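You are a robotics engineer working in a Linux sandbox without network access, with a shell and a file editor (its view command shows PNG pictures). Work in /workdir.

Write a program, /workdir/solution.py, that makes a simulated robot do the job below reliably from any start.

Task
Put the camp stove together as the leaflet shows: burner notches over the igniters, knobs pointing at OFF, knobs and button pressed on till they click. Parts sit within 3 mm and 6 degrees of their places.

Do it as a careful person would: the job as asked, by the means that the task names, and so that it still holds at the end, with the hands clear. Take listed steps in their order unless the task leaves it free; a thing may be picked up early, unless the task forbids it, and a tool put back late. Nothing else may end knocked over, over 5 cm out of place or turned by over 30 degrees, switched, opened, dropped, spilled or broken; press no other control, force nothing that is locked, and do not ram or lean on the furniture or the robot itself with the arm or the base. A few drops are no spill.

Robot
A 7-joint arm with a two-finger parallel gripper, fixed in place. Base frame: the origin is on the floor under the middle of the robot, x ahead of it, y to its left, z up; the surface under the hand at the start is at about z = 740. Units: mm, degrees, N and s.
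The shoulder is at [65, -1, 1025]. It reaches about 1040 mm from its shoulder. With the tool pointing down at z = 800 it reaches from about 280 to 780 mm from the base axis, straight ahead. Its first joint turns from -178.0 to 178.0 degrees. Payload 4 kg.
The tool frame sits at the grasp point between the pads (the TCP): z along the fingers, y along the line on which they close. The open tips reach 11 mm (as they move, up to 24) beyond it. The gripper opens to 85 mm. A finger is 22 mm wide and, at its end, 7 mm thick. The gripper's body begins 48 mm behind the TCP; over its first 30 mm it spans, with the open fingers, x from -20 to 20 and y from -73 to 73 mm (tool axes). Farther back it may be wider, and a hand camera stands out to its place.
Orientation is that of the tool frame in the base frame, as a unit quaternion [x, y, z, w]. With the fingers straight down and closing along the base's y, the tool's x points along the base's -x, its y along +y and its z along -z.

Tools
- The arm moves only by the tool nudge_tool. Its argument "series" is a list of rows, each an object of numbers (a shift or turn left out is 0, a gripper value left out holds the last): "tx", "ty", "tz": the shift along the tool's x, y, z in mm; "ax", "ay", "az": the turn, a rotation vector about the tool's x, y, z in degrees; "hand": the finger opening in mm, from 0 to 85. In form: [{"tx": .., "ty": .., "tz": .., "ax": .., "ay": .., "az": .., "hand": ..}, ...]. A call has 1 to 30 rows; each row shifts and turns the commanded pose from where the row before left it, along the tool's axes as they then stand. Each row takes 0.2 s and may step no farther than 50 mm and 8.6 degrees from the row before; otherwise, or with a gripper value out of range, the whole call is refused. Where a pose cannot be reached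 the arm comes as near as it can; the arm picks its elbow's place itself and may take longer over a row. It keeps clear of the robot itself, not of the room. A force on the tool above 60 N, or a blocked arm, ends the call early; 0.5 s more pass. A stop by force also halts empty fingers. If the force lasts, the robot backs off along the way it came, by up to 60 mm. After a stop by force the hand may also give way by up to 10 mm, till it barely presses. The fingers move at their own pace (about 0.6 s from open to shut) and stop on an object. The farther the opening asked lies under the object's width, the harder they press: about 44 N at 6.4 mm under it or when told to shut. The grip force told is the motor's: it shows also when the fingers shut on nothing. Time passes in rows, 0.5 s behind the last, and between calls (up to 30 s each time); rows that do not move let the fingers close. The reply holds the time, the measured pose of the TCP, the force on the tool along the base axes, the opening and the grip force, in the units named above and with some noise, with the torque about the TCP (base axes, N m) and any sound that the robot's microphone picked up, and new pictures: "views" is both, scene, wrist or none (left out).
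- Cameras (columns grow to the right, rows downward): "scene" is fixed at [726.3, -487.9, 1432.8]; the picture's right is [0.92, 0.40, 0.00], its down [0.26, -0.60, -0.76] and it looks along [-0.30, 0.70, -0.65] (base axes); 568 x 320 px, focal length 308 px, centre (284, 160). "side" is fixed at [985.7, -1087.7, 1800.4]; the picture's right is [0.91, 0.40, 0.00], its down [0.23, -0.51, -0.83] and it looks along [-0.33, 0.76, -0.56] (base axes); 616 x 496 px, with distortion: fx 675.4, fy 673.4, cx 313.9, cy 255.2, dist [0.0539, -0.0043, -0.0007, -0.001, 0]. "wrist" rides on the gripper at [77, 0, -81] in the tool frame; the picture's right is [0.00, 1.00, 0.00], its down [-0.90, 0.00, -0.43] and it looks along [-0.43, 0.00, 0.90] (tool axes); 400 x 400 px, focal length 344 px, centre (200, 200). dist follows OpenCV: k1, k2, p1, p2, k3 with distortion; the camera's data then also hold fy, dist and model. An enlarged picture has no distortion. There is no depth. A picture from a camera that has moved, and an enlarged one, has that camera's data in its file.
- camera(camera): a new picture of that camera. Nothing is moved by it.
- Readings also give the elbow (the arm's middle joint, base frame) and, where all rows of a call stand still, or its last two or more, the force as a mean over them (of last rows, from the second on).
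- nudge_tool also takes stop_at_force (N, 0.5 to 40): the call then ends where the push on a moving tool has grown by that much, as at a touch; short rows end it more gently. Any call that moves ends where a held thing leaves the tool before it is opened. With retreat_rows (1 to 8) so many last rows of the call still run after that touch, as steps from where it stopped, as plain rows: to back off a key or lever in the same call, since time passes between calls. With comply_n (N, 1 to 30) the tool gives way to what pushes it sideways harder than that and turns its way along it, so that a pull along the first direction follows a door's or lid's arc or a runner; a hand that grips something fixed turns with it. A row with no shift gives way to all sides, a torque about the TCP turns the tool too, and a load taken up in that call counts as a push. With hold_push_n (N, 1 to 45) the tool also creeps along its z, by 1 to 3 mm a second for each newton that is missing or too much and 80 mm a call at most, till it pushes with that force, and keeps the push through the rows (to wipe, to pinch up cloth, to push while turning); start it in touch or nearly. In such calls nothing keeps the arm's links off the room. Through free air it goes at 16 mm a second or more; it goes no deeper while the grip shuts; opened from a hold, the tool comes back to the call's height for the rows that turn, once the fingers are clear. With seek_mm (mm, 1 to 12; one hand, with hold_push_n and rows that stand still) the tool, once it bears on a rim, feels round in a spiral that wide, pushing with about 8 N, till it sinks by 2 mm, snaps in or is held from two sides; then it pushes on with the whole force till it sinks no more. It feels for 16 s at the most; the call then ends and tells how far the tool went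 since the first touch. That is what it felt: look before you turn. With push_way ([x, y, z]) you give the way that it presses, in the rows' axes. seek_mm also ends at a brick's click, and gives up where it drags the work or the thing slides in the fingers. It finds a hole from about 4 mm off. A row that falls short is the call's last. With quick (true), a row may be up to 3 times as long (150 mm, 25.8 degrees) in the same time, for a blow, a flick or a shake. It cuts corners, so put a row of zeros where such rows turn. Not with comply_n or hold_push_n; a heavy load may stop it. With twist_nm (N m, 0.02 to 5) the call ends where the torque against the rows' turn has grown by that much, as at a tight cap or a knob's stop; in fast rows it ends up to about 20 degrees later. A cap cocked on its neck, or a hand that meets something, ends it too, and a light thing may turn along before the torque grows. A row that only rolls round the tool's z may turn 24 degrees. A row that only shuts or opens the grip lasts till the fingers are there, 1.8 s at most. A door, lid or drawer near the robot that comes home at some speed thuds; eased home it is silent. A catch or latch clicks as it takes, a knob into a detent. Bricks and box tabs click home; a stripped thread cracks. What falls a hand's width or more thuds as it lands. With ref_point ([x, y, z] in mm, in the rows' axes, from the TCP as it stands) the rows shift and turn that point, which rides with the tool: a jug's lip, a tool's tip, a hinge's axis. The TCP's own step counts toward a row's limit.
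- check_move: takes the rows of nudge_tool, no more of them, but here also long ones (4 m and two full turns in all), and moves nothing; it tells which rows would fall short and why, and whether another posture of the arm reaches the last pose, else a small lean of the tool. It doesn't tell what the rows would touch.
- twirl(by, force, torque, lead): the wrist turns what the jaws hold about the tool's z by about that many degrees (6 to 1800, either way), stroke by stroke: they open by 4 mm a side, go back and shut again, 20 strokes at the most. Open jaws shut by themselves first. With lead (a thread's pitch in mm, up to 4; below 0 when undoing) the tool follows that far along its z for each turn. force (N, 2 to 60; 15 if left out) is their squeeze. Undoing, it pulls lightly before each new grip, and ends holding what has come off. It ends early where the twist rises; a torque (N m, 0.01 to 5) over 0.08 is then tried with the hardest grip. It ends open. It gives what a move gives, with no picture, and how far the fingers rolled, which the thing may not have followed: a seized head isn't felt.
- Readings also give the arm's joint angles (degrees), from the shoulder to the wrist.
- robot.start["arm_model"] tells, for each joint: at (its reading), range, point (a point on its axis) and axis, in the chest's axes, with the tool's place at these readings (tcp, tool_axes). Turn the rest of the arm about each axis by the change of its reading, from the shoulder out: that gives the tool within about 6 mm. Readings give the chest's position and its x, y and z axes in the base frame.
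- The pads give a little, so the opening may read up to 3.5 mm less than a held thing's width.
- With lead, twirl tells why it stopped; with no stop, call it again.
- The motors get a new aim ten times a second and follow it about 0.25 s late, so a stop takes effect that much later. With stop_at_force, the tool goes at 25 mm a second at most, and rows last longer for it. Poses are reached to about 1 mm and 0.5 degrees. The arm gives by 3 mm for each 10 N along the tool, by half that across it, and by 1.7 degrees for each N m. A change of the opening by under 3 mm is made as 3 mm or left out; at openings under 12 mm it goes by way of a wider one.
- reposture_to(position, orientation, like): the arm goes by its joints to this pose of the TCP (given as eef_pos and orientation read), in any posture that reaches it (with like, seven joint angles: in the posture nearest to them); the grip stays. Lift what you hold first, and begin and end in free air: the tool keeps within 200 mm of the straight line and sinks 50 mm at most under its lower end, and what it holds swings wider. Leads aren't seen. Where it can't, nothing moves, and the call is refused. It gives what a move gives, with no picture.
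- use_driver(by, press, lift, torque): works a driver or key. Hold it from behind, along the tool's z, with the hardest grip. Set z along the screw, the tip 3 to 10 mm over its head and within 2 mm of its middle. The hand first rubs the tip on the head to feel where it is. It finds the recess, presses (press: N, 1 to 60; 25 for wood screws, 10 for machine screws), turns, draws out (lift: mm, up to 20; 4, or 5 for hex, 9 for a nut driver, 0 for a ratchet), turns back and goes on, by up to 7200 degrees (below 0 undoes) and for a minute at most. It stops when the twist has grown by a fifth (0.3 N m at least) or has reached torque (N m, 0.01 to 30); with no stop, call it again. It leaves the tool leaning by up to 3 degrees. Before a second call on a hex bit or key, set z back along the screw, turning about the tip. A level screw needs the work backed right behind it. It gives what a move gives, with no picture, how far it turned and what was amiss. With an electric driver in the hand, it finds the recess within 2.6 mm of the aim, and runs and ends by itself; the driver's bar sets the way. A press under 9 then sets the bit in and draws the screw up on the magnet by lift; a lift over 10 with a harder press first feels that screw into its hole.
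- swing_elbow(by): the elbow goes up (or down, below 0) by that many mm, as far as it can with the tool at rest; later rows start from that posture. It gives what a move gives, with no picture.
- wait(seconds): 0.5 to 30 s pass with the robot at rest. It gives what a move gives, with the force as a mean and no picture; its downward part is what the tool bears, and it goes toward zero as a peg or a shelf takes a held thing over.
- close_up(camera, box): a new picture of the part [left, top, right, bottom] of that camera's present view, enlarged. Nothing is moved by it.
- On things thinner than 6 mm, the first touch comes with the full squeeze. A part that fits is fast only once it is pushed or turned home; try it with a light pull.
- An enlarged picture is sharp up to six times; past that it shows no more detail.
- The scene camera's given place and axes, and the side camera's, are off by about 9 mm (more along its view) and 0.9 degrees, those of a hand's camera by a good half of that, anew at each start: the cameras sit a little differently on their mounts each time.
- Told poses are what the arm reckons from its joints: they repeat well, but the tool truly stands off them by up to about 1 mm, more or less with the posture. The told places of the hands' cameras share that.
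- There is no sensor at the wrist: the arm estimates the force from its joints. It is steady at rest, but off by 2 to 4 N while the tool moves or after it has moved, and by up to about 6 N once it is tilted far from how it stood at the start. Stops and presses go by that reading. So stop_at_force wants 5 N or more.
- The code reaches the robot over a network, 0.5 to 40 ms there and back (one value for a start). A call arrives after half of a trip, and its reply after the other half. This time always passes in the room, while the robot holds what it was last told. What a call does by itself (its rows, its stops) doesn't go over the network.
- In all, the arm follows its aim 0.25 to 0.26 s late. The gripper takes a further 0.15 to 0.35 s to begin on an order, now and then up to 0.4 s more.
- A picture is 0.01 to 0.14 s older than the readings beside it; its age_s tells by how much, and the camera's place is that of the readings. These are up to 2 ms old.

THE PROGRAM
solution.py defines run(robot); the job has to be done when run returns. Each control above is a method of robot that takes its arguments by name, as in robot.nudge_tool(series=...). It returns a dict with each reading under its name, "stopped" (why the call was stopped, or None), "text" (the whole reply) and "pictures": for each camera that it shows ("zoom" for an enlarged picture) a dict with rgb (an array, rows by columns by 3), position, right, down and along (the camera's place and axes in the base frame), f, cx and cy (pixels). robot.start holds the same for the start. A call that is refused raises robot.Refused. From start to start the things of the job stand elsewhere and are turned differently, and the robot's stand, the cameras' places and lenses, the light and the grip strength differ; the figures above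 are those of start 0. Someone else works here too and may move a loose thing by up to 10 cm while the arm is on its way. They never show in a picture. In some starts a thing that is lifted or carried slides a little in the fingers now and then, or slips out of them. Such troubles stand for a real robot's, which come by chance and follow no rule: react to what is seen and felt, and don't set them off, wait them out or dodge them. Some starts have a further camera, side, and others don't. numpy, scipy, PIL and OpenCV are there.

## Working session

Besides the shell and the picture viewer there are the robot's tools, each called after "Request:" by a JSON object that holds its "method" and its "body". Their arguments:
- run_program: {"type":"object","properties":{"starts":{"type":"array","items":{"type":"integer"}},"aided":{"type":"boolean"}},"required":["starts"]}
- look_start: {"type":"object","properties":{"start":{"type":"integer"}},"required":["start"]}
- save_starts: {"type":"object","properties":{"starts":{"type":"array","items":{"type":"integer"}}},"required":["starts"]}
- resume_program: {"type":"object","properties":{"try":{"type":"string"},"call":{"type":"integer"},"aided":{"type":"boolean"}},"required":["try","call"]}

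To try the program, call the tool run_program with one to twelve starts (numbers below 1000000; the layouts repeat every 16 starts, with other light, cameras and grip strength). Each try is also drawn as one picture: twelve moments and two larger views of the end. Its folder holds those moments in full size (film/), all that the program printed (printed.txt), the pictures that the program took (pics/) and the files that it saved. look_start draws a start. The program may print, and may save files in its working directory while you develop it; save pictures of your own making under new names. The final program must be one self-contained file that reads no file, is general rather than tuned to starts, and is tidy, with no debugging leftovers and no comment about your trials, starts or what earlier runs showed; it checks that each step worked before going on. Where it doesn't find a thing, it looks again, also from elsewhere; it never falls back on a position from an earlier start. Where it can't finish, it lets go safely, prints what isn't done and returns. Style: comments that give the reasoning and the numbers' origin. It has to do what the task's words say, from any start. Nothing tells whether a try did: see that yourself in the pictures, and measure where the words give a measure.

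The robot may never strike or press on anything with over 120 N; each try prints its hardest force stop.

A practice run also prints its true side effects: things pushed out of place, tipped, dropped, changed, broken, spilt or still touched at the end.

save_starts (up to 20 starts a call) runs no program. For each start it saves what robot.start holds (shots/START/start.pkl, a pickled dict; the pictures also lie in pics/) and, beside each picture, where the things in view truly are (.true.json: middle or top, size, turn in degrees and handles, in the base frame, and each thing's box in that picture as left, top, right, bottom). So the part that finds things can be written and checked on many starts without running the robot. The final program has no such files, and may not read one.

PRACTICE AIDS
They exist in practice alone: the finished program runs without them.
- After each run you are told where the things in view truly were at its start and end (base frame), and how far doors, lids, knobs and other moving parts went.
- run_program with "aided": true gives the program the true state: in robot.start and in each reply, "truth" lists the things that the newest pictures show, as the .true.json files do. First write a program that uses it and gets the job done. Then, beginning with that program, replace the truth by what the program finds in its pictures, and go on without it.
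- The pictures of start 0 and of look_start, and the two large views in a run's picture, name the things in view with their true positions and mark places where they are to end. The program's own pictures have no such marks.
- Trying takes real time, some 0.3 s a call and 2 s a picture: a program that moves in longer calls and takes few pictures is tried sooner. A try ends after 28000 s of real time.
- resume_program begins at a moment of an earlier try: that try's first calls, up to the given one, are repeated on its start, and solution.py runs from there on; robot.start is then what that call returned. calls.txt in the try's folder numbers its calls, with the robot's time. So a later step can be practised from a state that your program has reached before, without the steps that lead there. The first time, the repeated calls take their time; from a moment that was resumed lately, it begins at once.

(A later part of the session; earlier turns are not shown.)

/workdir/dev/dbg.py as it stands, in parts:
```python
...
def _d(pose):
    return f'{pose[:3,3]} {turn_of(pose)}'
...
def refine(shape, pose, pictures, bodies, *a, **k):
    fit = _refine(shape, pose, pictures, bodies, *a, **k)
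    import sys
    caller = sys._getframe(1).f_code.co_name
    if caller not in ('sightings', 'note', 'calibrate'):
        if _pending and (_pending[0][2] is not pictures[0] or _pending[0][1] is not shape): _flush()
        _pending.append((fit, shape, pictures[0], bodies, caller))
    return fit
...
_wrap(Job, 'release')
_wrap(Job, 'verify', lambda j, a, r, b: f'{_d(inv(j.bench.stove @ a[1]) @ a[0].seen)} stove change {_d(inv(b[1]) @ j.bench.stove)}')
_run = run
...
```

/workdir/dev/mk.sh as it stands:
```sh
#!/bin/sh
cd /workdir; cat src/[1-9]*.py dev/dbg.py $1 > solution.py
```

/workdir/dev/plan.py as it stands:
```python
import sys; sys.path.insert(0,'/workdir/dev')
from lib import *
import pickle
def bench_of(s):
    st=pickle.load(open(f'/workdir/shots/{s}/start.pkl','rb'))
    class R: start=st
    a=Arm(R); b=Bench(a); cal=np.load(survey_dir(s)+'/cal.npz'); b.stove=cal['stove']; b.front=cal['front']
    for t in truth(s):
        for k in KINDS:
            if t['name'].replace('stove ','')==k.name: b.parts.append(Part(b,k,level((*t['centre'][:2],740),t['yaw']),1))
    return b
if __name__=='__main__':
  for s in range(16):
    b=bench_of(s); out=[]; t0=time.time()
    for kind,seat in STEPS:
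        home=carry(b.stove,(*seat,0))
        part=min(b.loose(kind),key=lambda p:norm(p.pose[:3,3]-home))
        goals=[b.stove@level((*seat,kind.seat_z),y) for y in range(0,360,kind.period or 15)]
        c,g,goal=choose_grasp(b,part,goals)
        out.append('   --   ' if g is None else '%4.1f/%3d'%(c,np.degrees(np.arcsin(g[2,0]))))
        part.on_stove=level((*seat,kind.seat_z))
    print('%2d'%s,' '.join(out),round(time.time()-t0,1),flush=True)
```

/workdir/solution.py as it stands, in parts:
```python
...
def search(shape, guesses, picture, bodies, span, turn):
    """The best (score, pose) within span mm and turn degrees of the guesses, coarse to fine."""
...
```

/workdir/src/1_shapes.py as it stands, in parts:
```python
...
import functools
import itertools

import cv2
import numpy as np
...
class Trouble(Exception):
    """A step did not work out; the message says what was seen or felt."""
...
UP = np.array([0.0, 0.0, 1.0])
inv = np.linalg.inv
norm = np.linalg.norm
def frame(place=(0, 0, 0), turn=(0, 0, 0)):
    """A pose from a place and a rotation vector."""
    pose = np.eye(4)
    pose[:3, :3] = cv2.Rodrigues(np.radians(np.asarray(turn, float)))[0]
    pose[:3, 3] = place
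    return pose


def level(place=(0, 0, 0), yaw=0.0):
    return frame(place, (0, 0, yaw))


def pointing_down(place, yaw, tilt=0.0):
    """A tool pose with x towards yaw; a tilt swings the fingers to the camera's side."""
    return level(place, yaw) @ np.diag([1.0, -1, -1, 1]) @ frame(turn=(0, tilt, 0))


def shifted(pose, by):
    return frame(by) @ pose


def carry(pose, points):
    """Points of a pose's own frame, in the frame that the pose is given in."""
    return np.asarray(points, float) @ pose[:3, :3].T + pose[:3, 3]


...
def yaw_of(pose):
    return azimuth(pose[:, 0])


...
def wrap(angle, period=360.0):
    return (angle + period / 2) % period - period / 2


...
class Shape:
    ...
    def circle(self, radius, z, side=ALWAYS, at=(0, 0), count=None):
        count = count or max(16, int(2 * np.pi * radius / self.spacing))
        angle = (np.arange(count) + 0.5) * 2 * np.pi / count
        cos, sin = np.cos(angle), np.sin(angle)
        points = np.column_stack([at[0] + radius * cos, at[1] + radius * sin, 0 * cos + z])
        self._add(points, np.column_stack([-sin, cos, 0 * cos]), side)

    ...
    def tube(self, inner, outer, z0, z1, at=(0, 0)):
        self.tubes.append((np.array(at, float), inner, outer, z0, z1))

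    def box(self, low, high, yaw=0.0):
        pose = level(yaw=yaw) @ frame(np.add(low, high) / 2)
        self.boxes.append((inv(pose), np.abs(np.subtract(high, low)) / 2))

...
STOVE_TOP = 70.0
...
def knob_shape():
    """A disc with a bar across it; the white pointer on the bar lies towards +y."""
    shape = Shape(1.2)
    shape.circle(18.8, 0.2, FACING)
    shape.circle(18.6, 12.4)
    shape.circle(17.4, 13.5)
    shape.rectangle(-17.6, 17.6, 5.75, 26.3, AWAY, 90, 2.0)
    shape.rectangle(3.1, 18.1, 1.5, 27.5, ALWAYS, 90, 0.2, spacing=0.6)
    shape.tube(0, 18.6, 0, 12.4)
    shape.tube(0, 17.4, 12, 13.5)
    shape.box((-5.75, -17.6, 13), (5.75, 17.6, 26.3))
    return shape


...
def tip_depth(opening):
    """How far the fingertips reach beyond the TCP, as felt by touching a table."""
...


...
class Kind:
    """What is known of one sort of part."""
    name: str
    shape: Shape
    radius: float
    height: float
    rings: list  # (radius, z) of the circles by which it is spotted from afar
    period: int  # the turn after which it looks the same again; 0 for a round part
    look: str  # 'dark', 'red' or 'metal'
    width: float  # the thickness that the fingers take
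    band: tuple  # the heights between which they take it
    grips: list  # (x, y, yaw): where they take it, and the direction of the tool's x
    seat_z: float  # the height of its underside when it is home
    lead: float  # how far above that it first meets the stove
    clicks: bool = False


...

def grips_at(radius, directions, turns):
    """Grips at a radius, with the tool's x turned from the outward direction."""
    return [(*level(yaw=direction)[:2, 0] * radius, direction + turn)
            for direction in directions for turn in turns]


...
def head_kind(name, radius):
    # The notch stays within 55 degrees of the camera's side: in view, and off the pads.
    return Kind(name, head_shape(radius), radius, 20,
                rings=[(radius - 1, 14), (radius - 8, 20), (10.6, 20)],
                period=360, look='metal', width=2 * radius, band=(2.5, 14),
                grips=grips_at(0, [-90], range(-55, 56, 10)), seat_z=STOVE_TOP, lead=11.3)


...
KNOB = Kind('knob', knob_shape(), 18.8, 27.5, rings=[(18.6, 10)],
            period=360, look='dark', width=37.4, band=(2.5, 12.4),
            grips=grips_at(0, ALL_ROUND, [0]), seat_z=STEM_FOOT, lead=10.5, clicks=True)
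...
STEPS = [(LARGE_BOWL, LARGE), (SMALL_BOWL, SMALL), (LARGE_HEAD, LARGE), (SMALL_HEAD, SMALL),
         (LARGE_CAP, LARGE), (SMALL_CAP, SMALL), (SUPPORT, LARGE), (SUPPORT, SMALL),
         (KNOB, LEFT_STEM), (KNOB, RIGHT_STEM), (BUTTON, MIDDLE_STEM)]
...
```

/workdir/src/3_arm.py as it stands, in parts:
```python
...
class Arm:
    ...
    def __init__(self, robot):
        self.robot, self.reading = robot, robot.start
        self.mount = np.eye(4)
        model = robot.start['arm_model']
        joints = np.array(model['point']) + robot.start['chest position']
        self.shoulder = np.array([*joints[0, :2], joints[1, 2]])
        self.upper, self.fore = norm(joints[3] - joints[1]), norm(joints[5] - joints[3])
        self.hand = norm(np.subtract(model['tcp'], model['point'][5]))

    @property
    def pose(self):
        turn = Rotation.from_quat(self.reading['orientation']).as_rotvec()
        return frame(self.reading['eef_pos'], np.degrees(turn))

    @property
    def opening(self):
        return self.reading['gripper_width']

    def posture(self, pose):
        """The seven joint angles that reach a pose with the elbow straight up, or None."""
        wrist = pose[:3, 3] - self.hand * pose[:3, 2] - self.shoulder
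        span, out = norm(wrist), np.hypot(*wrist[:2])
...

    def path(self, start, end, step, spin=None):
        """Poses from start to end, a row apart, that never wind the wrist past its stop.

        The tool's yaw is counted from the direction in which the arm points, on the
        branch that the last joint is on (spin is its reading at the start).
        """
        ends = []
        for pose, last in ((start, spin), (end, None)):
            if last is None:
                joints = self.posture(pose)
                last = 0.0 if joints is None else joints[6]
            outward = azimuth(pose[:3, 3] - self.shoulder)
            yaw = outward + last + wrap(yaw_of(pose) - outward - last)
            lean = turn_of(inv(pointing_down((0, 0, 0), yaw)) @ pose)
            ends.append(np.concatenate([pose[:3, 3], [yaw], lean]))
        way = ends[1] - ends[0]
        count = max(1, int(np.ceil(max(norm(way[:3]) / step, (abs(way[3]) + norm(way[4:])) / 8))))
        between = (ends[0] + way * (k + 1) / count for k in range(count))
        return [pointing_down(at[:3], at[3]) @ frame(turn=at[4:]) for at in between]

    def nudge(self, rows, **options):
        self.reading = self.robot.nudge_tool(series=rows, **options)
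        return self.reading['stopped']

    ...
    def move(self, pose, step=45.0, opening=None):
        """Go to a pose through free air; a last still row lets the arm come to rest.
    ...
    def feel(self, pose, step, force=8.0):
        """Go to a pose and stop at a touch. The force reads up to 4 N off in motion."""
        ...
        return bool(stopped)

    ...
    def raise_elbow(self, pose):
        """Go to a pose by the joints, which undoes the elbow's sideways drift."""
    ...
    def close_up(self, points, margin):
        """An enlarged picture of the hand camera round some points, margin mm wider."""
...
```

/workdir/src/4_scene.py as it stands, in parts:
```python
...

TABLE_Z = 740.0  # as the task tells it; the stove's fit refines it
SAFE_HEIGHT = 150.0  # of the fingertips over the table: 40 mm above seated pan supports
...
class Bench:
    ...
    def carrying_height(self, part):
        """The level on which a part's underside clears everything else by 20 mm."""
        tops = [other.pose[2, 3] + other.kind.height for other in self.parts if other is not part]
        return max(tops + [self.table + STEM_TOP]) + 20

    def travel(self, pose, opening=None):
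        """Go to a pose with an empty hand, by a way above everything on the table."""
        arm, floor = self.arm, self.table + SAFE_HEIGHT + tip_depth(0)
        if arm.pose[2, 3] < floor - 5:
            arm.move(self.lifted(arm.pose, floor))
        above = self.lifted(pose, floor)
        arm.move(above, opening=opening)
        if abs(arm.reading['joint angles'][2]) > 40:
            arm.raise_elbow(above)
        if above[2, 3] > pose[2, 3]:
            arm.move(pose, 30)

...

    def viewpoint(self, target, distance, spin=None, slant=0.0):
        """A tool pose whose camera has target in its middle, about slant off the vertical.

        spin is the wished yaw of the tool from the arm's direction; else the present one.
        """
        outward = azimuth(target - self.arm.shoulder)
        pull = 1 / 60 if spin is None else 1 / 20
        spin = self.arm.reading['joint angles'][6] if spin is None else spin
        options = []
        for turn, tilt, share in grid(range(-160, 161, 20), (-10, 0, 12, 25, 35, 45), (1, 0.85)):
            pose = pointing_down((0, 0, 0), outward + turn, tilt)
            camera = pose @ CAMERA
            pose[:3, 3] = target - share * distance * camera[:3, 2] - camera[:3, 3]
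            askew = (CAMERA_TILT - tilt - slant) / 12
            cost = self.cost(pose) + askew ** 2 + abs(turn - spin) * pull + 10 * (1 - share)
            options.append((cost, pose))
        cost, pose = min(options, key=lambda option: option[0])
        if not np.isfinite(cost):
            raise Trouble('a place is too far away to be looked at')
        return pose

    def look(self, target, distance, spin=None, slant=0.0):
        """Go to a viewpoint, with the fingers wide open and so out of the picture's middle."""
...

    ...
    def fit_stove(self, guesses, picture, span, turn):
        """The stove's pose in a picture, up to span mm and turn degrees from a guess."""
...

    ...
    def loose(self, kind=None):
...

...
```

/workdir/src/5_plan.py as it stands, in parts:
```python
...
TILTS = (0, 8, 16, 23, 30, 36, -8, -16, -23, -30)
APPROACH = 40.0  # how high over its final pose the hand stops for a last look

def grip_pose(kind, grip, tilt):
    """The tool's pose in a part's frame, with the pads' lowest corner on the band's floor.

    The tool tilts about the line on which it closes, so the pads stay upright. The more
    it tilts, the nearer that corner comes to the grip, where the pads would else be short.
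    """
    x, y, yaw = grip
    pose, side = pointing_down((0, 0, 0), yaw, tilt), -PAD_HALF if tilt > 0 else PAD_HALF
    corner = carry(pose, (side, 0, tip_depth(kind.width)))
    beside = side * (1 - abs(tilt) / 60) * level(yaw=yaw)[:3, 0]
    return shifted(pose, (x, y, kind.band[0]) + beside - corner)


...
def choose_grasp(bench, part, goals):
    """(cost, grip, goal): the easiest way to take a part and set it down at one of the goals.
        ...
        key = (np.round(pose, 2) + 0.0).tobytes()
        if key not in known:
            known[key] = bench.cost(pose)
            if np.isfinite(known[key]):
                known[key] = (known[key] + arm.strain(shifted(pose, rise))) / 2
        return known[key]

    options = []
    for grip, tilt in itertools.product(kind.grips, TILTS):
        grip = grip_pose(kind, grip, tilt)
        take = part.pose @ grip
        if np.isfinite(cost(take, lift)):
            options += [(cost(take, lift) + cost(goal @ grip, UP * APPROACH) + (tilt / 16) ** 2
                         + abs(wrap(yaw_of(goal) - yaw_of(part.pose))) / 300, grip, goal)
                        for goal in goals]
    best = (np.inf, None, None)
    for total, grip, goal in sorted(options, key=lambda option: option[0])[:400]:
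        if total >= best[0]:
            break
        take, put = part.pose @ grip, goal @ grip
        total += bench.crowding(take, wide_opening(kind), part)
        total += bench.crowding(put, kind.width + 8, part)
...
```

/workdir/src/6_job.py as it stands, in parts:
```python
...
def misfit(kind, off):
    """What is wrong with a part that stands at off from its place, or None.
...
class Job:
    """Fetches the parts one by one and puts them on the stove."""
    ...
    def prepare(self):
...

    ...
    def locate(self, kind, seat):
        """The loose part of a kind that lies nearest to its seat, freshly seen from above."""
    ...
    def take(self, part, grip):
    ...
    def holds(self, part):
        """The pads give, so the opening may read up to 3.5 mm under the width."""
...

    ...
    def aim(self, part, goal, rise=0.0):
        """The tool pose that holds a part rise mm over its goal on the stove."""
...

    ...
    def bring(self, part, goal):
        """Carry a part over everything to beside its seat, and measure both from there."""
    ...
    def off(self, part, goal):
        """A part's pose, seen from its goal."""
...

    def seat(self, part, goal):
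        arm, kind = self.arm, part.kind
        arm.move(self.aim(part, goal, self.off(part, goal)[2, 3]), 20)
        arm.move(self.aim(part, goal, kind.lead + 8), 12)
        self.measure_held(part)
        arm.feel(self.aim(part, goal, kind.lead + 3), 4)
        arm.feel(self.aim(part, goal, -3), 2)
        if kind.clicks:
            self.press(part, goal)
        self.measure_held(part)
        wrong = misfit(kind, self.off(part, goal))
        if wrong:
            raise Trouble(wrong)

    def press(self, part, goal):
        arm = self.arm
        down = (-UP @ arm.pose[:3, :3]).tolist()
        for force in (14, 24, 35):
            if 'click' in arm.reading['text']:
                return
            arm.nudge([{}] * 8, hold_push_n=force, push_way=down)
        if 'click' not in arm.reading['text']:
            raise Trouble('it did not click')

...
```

```bash
cd /workdir; python3 - <<'EOF'
import re
p='src/1_shapes.py'; s=open(p).read()
s=s.replace("""    shape.circle(18.6, 12.4)
    shape.circle(17.4, 13.5)
""","""    shape.circle(18.8, 11.5)
    shape.circle(17.6, 12.7)
""").replace("""    shape.tube(0, 18.6, 0, 12.4)
    shape.tube(0, 17.4, 12, 13.5)
    shape.box((-5.75, -17.6, 13), (5.75, 17.6, 26.3))
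""","""    shape.tube(0, 18.8, 0, 11.5)
    shape.tube(0, 17.6, 11, 12.7)
    shape.box((-5.75, -17.6, 12), (5.75, 17.6, 26.3))
""").replace("width=37.4, band=(2.5, 12.4)","width=37.6, band=(2.5, 11.5)")
s=s.replace("""    grips: list  # (x, y, yaw): where they take it, and the direction of the tool's x
""","""    grips: list  # (x, y, yaw, cost): where they take it, and the direction of the tool's x
""").replace("""def grips_at(radius, directions, turns):
    \"\"\"Grips at a radius, with the tool's x turned from the outward direction.\"\"\"
    return [(*level(yaw=direction)[:2, 0] * radius, direction + turn)
""","""def grips_at(radius, directions, turns, cost=0.0):
    \"\"\"Grips at a radius, with the tool's x turned from the outward direction.\"\"\"
    return [(*level(yaw=direction)[:2, 0] * radius, direction + turn, cost)
""").replace("""    # The notch stays within 55 degrees of the camera's side: in view, and off the pads.
    return Kind(""","""    # The notch stays 35 degrees off the pads, and if it can be done on the camera's side.
    turns = range(-55, 56, 10)
    return Kind(""").replace("""                grips=grips_at(0, [-90], range(-55, 56, 10)), seat_z=STOVE_TOP, lead=11.3)""",
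"""                grips=grips_at(0, [-90], turns) + grips_at(0, [90], turns, cost=3),
                seat_z=STOVE_TOP, lead=11.3)""")
open(p,'w').write(s)

p='src/3_arm.py'; s=open(p).read()
s=s.replace("""        self.mount = np.eye(4)
        model""","""        self.mount = np.eye(4)
        self.clicked = False
        model""")
s=s.replace("""    def path(self, start, end, step, spin=None):""","""    def within_reach(self, pose):
        \"\"\"A pose, moved in or out on its level until the elbow is bent by 18 to 144 degrees.\"\"\"
        wrist = pose[:3, 3] - self.hand * pose[:3, 2] - self.shoulder
        spans = (self.upper ** 2 + self.fore ** 2
                 + 2 * self.upper * self.fore * np.cos(np.radians([144, 18])))
        out = np.hypot(*wrist[:2])
        allowed = np.clip(out, *np.sqrt(np.maximum(spans - wrist[2] ** 2, 200 ** 2)))
        return shifted(pose, wrist * [1, 1, 0] * (allowed / out - 1))

    def path(self, start, end, step, spin=None):""")
s=s.replace("""        count = max(1, int(np.ceil(max(norm(way[:3]) / step, (abs(way[3]) + norm(way[4:])) / 8))))
        between = (ends[0] + way * (k + 1) / count for k in range(count))
        return [pointing_down(at[:3], at[3]) @ frame(turn=at[4:]) for at in between]
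""","""        least = int(max(norm(way[:3]) / step, (abs(way[3]) + norm(way[4:])) / 8)) + 1
        for count in range(least, 4 * least + 4):
            between = (ends[0] + way * k / count for k in range(1, count))
            poses = [self.within_reach(pointing_down(at[:3], at[3]) @ frame(turn=at[4:]))
                     for at in between] + [end]
            if norm(np.diff([pose[:3, 3] for pose in [start] + poses], axis=0), axis=1).max() < 49:
                return poses
        raise Trouble('there was no way to a pose')
""")
s=s.replace("""        self.reading = self.robot.nudge_tool(series=rows, **options)
        return""","""        \"\"\"Run rows and tell why they were stopped. A catch snaps as it takes and pops open.\"\"\"
        self.reading = self.robot.nudge_tool(series=rows, **options)
        for sound in re.findall('click|snap|pop', str(self.reading.get('heard'))):
            self.clicked = sound != 'pop'
        return""")
open(p,'w').write(s)
p='src/1_shapes.py'; s=open(p).read()
s=s.replace("import itertools\n","import itertools\nimport re\n")
open(p,'w').write(s)

p='src/4_scene.py'; s=open(p).read()
a=s.index("    def travel(self"); b=s.index("    def viewpoint(self")
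s=s[:a]+'''    def held(self):
        return next((part for part in self.parts if part.in_hand is not None), None)

    def travel(self, pose, opening=None):
        """Go to a pose by a way on which the hand and its load clear everything."""
        arm, held = self.arm, self.held()
        floor = TABLE_Z + SAFE_HEIGHT + tip_depth(0) + (held.kind.radius if held else 0)

        def lifted(low):
            return arm.within_reach(shifted(low, UP * max(0.0, floor - low[2, 3])))

        if arm.pose[2, 3] < floor - 5:
            arm.move(lifted(arm.pose))
        arm.move(lifted(pose), opening=None if held else opening)
        if abs(arm.reading['joint angles'][2]) > 40 and not held:
            arm.raise_elbow(lifted(pose))
        if pose[2, 3] < floor:
            arm.move(pose, 30)

'''+s[b:]
s=s.replace('''    @property
    def table(self):
        return TABLE_Z

''','').replace("self.table","TABLE_Z").replace("TABLE_Z = 740.0  # as the task tells it; the stove's fit refines it","TABLE_Z = 740.0  # as the task tells it")
open(p,'w').write(s)

p='src/5_plan.py'; s=open(p).read()
s=s.replace("""def grip_pose(kind, grip, tilt):""","""def grip_pose(kind, x, y, yaw, tilt):""").replace("    x, y, yaw = grip\n","")
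s=s.replace("""    for grip, tilt in itertools.product(kind.grips, TILTS):
        grip = grip_pose(kind, grip, tilt)
""","""    for (x, y, yaw, extra), tilt in itertools.product(kind.grips, TILTS):
        grip = grip_pose(kind, x, y, yaw, tilt)
""").replace("""cost(goal @ grip, UP * APPROACH) + (tilt / 16) ** 2
                         + abs(wrap(yaw_of(goal) - yaw_of(part.pose))) / 300, grip, goal)""","""cost(goal @ grip, UP * APPROACH) + (tilt / 16) ** 2
                         + abs(wrap(yaw_of(goal) - yaw_of(part.pose))) / 300 + extra, grip, goal)""")
open(p,'w').write(s)

p='src/6_job.py'; s=open(p).read()
a=s.index("    def press(self"); 
s=s[:a]+'''    def press(self):
        """Push down harder step by step until the catch clicks, which takes about 20 N."""
        arm = self.arm
        for force in (12, 17, 22, 27, 32):
            if not arm.clicked:
                arm.nudge([{}] * 6, hold_push_n=force, push_way=(-UP @ arm.pose[:3, :3]).tolist())
        if not arm.clicked:
            raise Trouble('it did not click')

    def release(self, part):
        arm = self.arm
        part.pose, part.in_hand = part.pose, None
        arm.grip(part.kind.width + 8)
        arm.move(shifted(arm.pose, UP * APPROACH), 12)

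    def verify(self, part):
        """Look at a part that has been let go; if it is not in its place it counts as loose."""
        arm, bench, kind, goal = self.arm, self.bench, part.kind, part.on_stove
        bench.look(part.pose[:3, 3], 240 + kind.radius)
        bench.stove = bench.fit_stove([bench.stove], arm.picture(), 4, 0).pose
        bodies = bench.bodies(part)
        picture = arm.close_up(carry(part.pose, kind.shape.points), 10)
        _, pose = search(kind.shape, [part.pose], picture, bodies, 5, min(10, kind.period))
        fit = refine(kind.shape, pose, [picture], bodies, (5, 5, 2, 2, 2, 5))
        part.pose, part.on_stove = fit.pose, None
        if fit.quality < 0.45:
            raise Trouble('it was not seen in its place')
        wrong = misfit(kind, self.off(part, goal))
        if wrong:
            raise Trouble(wrong)
        part.on_stove = goal

    def install(self, kind, seat):
        bench, part, goal = self.bench, None, None
        for attempt in range(6):
            try:
                if part is None or (part.in_hand is None and part.on_stove is None):
                    part = self.locate(kind, seat)
                    goals = [bench.stove @ level((*seat, kind.seat_z), yaw)
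                             for yaw in range(0, 360, kind.period or 15)]
                    cost, grip, goal = choose_grasp(bench, part, goals)
                    if grip is None:
                        raise Trouble('the hand cannot get at it')
                    goal = inv(bench.stove) @ goal
                    self.take(part, grip)
                if part.in_hand is not None:
                    self.bring(part, goal)
                    self.seat(part, goal)
                    part.on_stove = goal
                    self.release(part)
                self.verify(part)
                return
            except Trouble as trouble:
                print(kind.name, trouble)
                last = trouble
                self.arm.nudge([{}])
                if part is not None and part.in_hand is not None and not self.holds(part):
                    self.release(part)
        raise last


def run(robot):
    job = Job(robot)
    try:
        job.prepare()
        for kind, seat in STEPS:
            job.install(kind, seat)
    except Trouble as trouble:
        print('NOT DONE', trouble)
'''
s=s.replace("self.press(part, goal)","self.press()").replace("""        arm.feel(self.aim(part, goal, kind.lead + 3), 4)
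""","""        arm.clicked = False
        arm.feel(self.aim(part, goal, kind.lead + 3), 4)
""")
open(p,'w').write(s)
p='dev/dbg.py'; s=open(p).read()
s=s.replace("_d(inv(j.bench.stove @ a[1]) @ a[0].seen)","_d(inv(j.bench.stove @ a[0].on_stove) @ a[0].seen)")
open(p,'w').write(s)
EOF
sh dev/mk.sh; python3 -c "
import ast;ast.parse(open('solution.py').read())"; python3 dev/plan.py
```

```text
 0  3.0/  0  3.0/  0  2.7/  0  3.4/ -7  1.4/ -8  1.6/ -8  0.4/  8  0.3/  8  1.6/  0  1.5/  0  3.0/ 16 11.1
 1  3.0/  0  3.0/  0  2.8/  0  4.6/ -7  1.4/ -8  1.7/ -8  0.7/  8  0.1/  0  1.6/  0  1.7/  0  0.9/  0 11.6
 2  3.0/  0  3.0/  0  2.8/  0  3.1/ -8  1.4/ -8  1.6/ -8  1.0/ 16  0.4/ -8  1.3/  0  1.2/  0  1.1/ -8 10.9
 3  3.0/  0  3.0/  0  2.5/  0  3.2/  0  1.4/  8  1.7/  0  1.1/-16  0.5/  8  1.2/  0  1.3/  0  2.6/-16 10.6
 4  3.0/  0  3.5/  8  3.2/ -8  4.0/-16  1.4/  8  2.4/ 15  1.1/ 16  2.4/ 23  2.2/ -7  1.6/  8  2.0/ 16 9.1
 5  3.0/  0  3.0/  0  2.7/  0  4.3/  7  2.4/ -8  2.4/ -8  0.4/  0  0.1/  0  1.3/  0  1.3/  0  0.8/  0 12.1
 6  3.0/  0  3.0/  0  3.1/ -8  4.6/  0  1.4/  8  1.6/  0  0.4/  8  2.3/ 23  1.8/  0  2.3/ -8  1.2/  8 11.0
 7  3.0/  0  3.0/  0  3.1/ -8  3.4/ -7  1.7/ -8  1.9/ -8  1.0/ 16  1.1/ 16  1.7/  0  1.4/  0  3.0/ 23 10.3
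 8  3.0/  0  3.0/  0  2.9/  0  2.9/  0  1.4/  8  1.6/  7  2.2/ 23  2.0/ 16  2.8/ 16  6.5/ 16  2.1/ 16 9.6
 9  3.0/  0  3.0/  0  2.8/ -8  3.7/ -8  1.4/  8  5.0/ 29  1.2/ 16  3.7/ 29  1.3/  0  1.5/  0  0.8/  0 10.1
10  3.0/  0  3.0/  0  3.1/ -8  3.1/  0  1.4/ -8  1.7/  0  0.4/  8  1.0/ 16  1.3/  0  1.4/  0  3.2/ 23 10.5
11  3.3/  0  3.0/  0  7.4/ 15  3.7/ -8  2.2/ 16  1.9/  8  4.8/ 29  0.4/  8  1.7/  7  1.5/  0  1.1/ -8 10.0
12  3.0/  0  3.0/  0  2.4/  0  2.9/  0  1.6/ -8  1.6/  0  2.1/ 16  0.3/  8  1.3/  0  1.8/  0  1.0/ -7 11.1
13  3.0/  0  3.0/  0  3.2/ -8  4.2/  0  1.8/  8  1.7/  8  2.2/ 23  1.0/ 16  1.7/  8  1.4/  0  3.4/ 22 9.8
14  3.0/  0  3.0/  0  2.5/  0  3.1/  8  1.4/ -8  1.7/ -8  0.6/  8  0.4/  8  1.4/  0  1.4/  0  1.1/ -8 11.3
15  3.0/  0  3.2/  0  4.3/ -8  3.9/-16  2.2/ 16  2.2/ 16  1.8/ 16  3.2/ 23  1.5/  0  1.6/  8  1.9/ 16 11.0
```

Request:
{"method": "run_program", "body": {"starts": [0,1,2,3,4,5]}}

```text
start 0: the program ran to its end; ended at 440 s after 308 calls; force stops 0; side effects: none; picture: runs/012_start0/film.png
truly, at the start (base frame, mm): camp stove middle [468.0, 401.0, 782.0], turned -43.0 degrees; large drip bowl middle [-22.0, 587.0, 753.0], turned -127.0 degrees; large burner head middle [122.0, 431.0, 750.0], turned 39.0 degrees; large flame cap middle [181.0, 358.0, 746.0], turned -8.0 degrees; pan support middle [276.0, 686.0, 761.0], turned 38.0 degrees; small drip bowl middle [629.0, -50.0, 753.0], turned -90.0 degrees; small burner head middle [343.0, 195.0, 750.0], turned -105.0 degrees; small flame cap middle [461.0, 94.0, 746.0], turned -56.0 degrees; pan support middle [746.0, 202.0, 761.0], turned -33.0 degrees; stove knob middle [193.0, 547.0, 754.0], turned -177.0 degrees; stove knob middle [596.0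, 88.0, 754.0], turned -132.0 degrees; igniter button middle [831.0, 45.0, 749.0], turned 158.0 degrees
truly, at the end (base frame, mm): camp stove middle [468.0, 401.0, 782.0], turned -43.0 degrees; large drip bowl middle [411.0, 491.0, 807.0], turned -125.0 degrees; large burner head middle [412.0, 492.0, 820.0], turned -43.0 degrees; large flame cap middle [412.0, 493.0, 830.0], turned -6.0 degrees; pan support middle [412.0, 492.0, 831.0], turned 47.0 degrees; small drip bowl middle [561.0, 350.0, 807.0], turned -89.0 degrees; small burner head middle [561.0, 350.0, 820.0], turned -44.0 degrees; small flame cap middle [562.0, 350.0, 830.0], turned -53.0 degrees; pan support middle [561.0, 350.0, 831.0], turned -43.0 degrees; stove knob middle [320.0, 395.0, 827.0], turned -43.0 degrees; stove knob middle [470.0, 253.0, 827.0], turned -42.0 degrees; igniter button middle [395.0, 324.0, 822.0], turned 134.0 degrees

start 1: the program ran to its end; ended at 470 s after 315 calls; force stops 0; side effects: none; picture: runs/012_start1/film.png
truly, at the start (base frame, mm): camp stove middle [410.0, 497.0, 782.0], turned -47.0 degrees; large drip bowl middle [-117.0, 651.0, 753.0], turned -137.0 degrees; large burner head middle [166.0, 426.0, 750.0], turned -163.0 degrees; large flame cap middle [45.0, 500.0, 746.0], turned 110.0 degrees; pan support middle [147.0, 761.0, 761.0], turned -57.0 degrees; small drip bowl middle [508.0, 54.0, 753.0], turned -86.0 degrees; small burner head middle [737.0, 66.0, 750.0], turned -19.0 degrees; small flame cap middle [410.0, 224.0, 746.0], turned 147.0 degrees; pan support middle [704.0, 271.0, 761.0], turned -35.0 degrees; stove knob middle [37.0, 644.0, 754.0], turned 68.0 degrees; stove knob middle [521.0,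 213.0, 754.0], turned 148.0 degrees; igniter button middle [614.0, -30.0, 749.0], turned -1.0 degrees
truly, at the end (base frame, mm): camp stove middle [410.0, 497.0, 782.0], turned -47.0 degrees; large drip bowl middle [359.0, 592.0, 807.0], turned -139.0 degrees; large burner head middle [359.0, 592.0, 820.0], turned -47.0 degrees; large flame cap middle [359.0, 592.0, 830.0], turned 108.0 degrees; pan support middle [358.0, 591.0, 831.0], turned -47.0 degrees; small drip bowl middle [499.0, 439.0, 807.0], turned -87.0 degrees; small burner head middle [499.0, 441.0, 820.0], turned -47.0 degrees; small flame cap middle [499.0, 440.0, 830.0], turned 145.0 degrees; pan support middle [499.0, 440.0, 831.0], turned -47.0 degrees; stove knob middle [261.0, 500.0, 827.0], turned -47.0 degrees; stove knob middle [402.0, 349.0, 827.0], turned -46.0 degrees; igniter button middle [332.0, 425.0, 822.0], turned -4.0 degrees

start 2: the program ran to its end; ended at 455 s after 309 calls; force stops 0; side effects: none; picture: runs/012_start2/film.png
truly, at the start (base frame, mm): camp stove middle [435.0, 445.0, 782.0], turned -50.0 degrees; large drip bowl middle [-51.0, 625.0, 753.0], turned 152.0 degrees; large burner head middle [91.0, 451.0, 750.0], turned 36.0 degrees; large flame cap middle [185.0, 577.0, 746.0], turned -42.0 degrees; pan support middle [164.0, 777.0, 761.0], turned 49.0 degrees; small drip bowl middle [597.0, -17.0, 753.0], turned -49.0 degrees; small burner head middle [433.0, 146.0, 750.0], turned -17.0 degrees; small flame cap middle [320.0, 228.0, 746.0], turned 180.0 degrees; pan support middle [754.0, 206.0, 761.0], turned 21.0 degrees; stove knob middle [93.0, 556.0, 754.0], turned -13.0 degrees; stove knob middle [679.0, 44.0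, 754.0], turned -44.0 degrees; igniter button middle [720.0, -29.0, 749.0], turned 48.0 degrees
truly, at the end (base frame, mm): camp stove middle [435.0, 445.0, 782.0], turned -50.0 degrees; large drip bowl middle [388.0, 540.0, 807.0], turned 148.0 degrees; large burner head middle [389.0, 542.0, 820.0], turned -50.0 degrees; large flame cap middle [389.0, 542.0, 830.0], turned -46.0 degrees; pan support middle [389.0, 541.0, 831.0], turned 40.0 degrees; small drip bowl middle [522.0, 383.0, 807.0], turned -54.0 degrees; small burner head middle [521.0, 383.0, 820.0], turned -49.0 degrees; small flame cap middle [521.0, 383.0, 830.0], turned 174.0 degrees; pan support middle [522.0, 384.0, 831.0], turned 40.0 degrees; stove knob middle [287.0, 456.0, 827.0], turned -50.0 degrees; stove knob middle [419.0, 298.0, 827.0], turned -51.0 degrees; igniter button middle [353.0, 377.0, 822.0], turned 44.0 degrees

start 3: the program ran to its end; ended at 468 s after 328 calls; force stops 0; side effects: none; picture: runs/012_start3/film.png
truly, at the start (base frame, mm): camp stove middle [494.0, 423.0, 782.0], turned -45.0 degrees; large drip bowl middle [55.0, 620.0, 753.0], turned 8.0 degrees; large burner head middle [195.0, 401.0, 750.0], turned -29.0 degrees; large flame cap middle [167.0, 518.0, 746.0], turned -57.0 degrees; pan support middle [321.0, 724.0, 761.0], turned 152.0 degrees; small drip bowl middle [626.0, 16.0, 753.0], turned 52.0 degrees; small burner head middle [523.0, 84.0, 750.0], turned 115.0 degrees; small flame cap middle [286.0, 353.0, 746.0], turned 167.0 degrees; pan support middle [781.0, 237.0, 761.0], turned -33.0 degrees; stove knob middle [254.0, 548.0, 754.0], turned -56.0 degrees; stove knob middle [632.0, 177.0, 754.0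], turned -87.0 degrees; igniter button middle [823.0, -12.0, 749.0], turned 117.0 degrees
truly, at the end (base frame, mm): camp stove middle [494.0, 423.0, 782.0], turned -45.0 degrees; large drip bowl middle [440.0, 515.0, 807.0], turned 8.0 degrees; large burner head middle [440.0, 515.0, 820.0], turned -45.0 degrees; large flame cap middle [440.0, 515.0, 830.0], turned -56.0 degrees; pan support middle [440.0, 515.0, 831.0], turned 135.0 degrees; small drip bowl middle [586.0, 369.0, 807.0], turned 51.0 degrees; small burner head middle [586.0, 370.0, 820.0], turned -44.0 degrees; small flame cap middle [586.0, 369.0, 830.0], turned 167.0 degrees; pan support middle [586.0, 370.0, 831.0], turned -45.0 degrees; stove knob middle [346.0, 421.0, 827.0], turned -45.0 degrees; stove knob middle [491.0, 275.0, 827.0], turned -43.0 degrees; igniter button middle [419.0, 348.0, 822.0], turned 119.0 degrees
small drip bowl it was no longer where it had been seen
small drip bowl it was no longer where it had been seen

start 4: the program ran to its end; ended at 500 s after 358 calls; force stops 0; side effects: none; picture: runs/012_start4/film.png
truly, at the start (base frame, mm): camp stove middle [600.0, 427.0, 782.0], turned -39.0 degrees; large drip bowl middle [93.0, 614.0, 753.0], turned 134.0 degrees; large burner head middle [291.0, 366.0, 750.0], turned 136.0 degrees; large flame cap middle [266.0, 581.0, 746.0], turned 74.0 degrees; pan support middle [340.0, 737.0, 761.0], turned -48.0 degrees; small drip bowl middle [682.0, 0.0, 753.0], turned 133.0 degrees; small burner head middle [537.0, 91.0, 750.0], turned 23.0 degrees; small flame cap middle [444.0, 237.0, 746.0], turned 116.0 degrees; pan support middle [881.0, 202.0, 761.0], turned 136.0 degrees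; stove knob middle [195.0, 690.0, 754.0], turned 108.0 degrees; stove knob middle [753.0, 99.0, 754.0], turned -86.0 degrees; igniter button middle [808.0, -52.0, 749.0], turned -59.0 degrees
truly, at the end (base frame, mm): camp stove middle [600.0, 427.0, 782.0], turned -39.0 degrees; large drip bowl middle [536.0, 512.0, 807.0], turned 140.0 degrees; large burner head middle [536.0, 512.0, 820.0], turned -39.0 degrees; large flame cap middle [537.0, 512.0, 830.0], turned 80.0 degrees; pan support middle [536.0, 512.0, 831.0], turned -39.0 degrees; small drip bowl middle [697.0, 384.0, 807.0], turned 141.0 degrees; small burner head middle [697.0, 384.0, 820.0], turned -39.0 degrees; small flame cap middle [697.0, 384.0, 830.0], turned 62.0 degrees; pan support middle [697.0, 384.0, 831.0], turned 141.0 degrees; stove knob middle [453.0, 408.0, 827.0], turned -40.0 degrees; stove knob middle [614.0, 280.0, 827.0], turned -39.0 degrees; igniter button middle [534.0, 344.0, 822.0], turned -53.0 degrees
knob it did not click
knob it did not click
knob it did not click

start 5: the program ran to its end; ended at 462 s after 314 calls; force stops 0; side effects: none; picture: runs/012_start5/film.png
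truly, at the start (base frame, mm): camp stove middle [542.0, -53.0, 782.0], turned -89.0 degrees; large drip bowl middle [412.0, 435.0, 753.0], turned 3.0 degrees; large burner head middle [368.0, 231.0, 750.0], turned -106.0 degrees; large flame cap middle [343.0, 64.0, 746.0], turned 100.0 degrees; pan support middle [628.0, 293.0, 761.0], turned -109.0 degrees; small drip bowl middle [355.0, -496.0, 753.0], turned -115.0 degrees; small burner head middle [340.0, -151.0, 750.0], turned -30.0 degrees; small flame cap middle [334.0, -65.0, 746.0], turned 19.0 degrees; pan support middle [616.0, -430.0, 761.0], turned -83.0 degrees; stove knob middle [474.0, 223.0, 754.0], turned -51.0 degrees; stove knob middle [452.0, -345.0, 754.0], turned -127.0 degrees; igniter button middle [489.0, -490.0, 749.0], turned -177.0 degrees
truly, at the end (base frame, mm): camp stove middle [542.0, -53.0, 782.0], turned -89.0 degrees; large drip bowl middle [568.0, 51.0, 807.0], turned 3.0 degrees; large burner head middle [567.0, 51.0, 820.0], turned -90.0 degrees; large flame cap middle [567.0, 51.0, 830.0], turned 100.0 degrees; pan support middle [567.0, 50.0, 831.0], turned -90.0 degrees; small drip bowl middle [570.0, -156.0, 807.0], turned -113.0 degrees; small burner head middle [569.0, -155.0, 820.0], turned -89.0 degrees; small flame cap middle [570.0, -156.0, 830.0], turned 19.0 degrees; pan support middle [570.0, -156.0, 831.0], turned -90.0 degrees; stove knob middle [434.0, 49.0, 827.0], turned -90.0 degrees; stove knob middle [437.0, -157.0, 827.0], turned -90.0 degrees; igniter button middle [435.0, -54.0, 822.0], turned -175.0 degrees
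```

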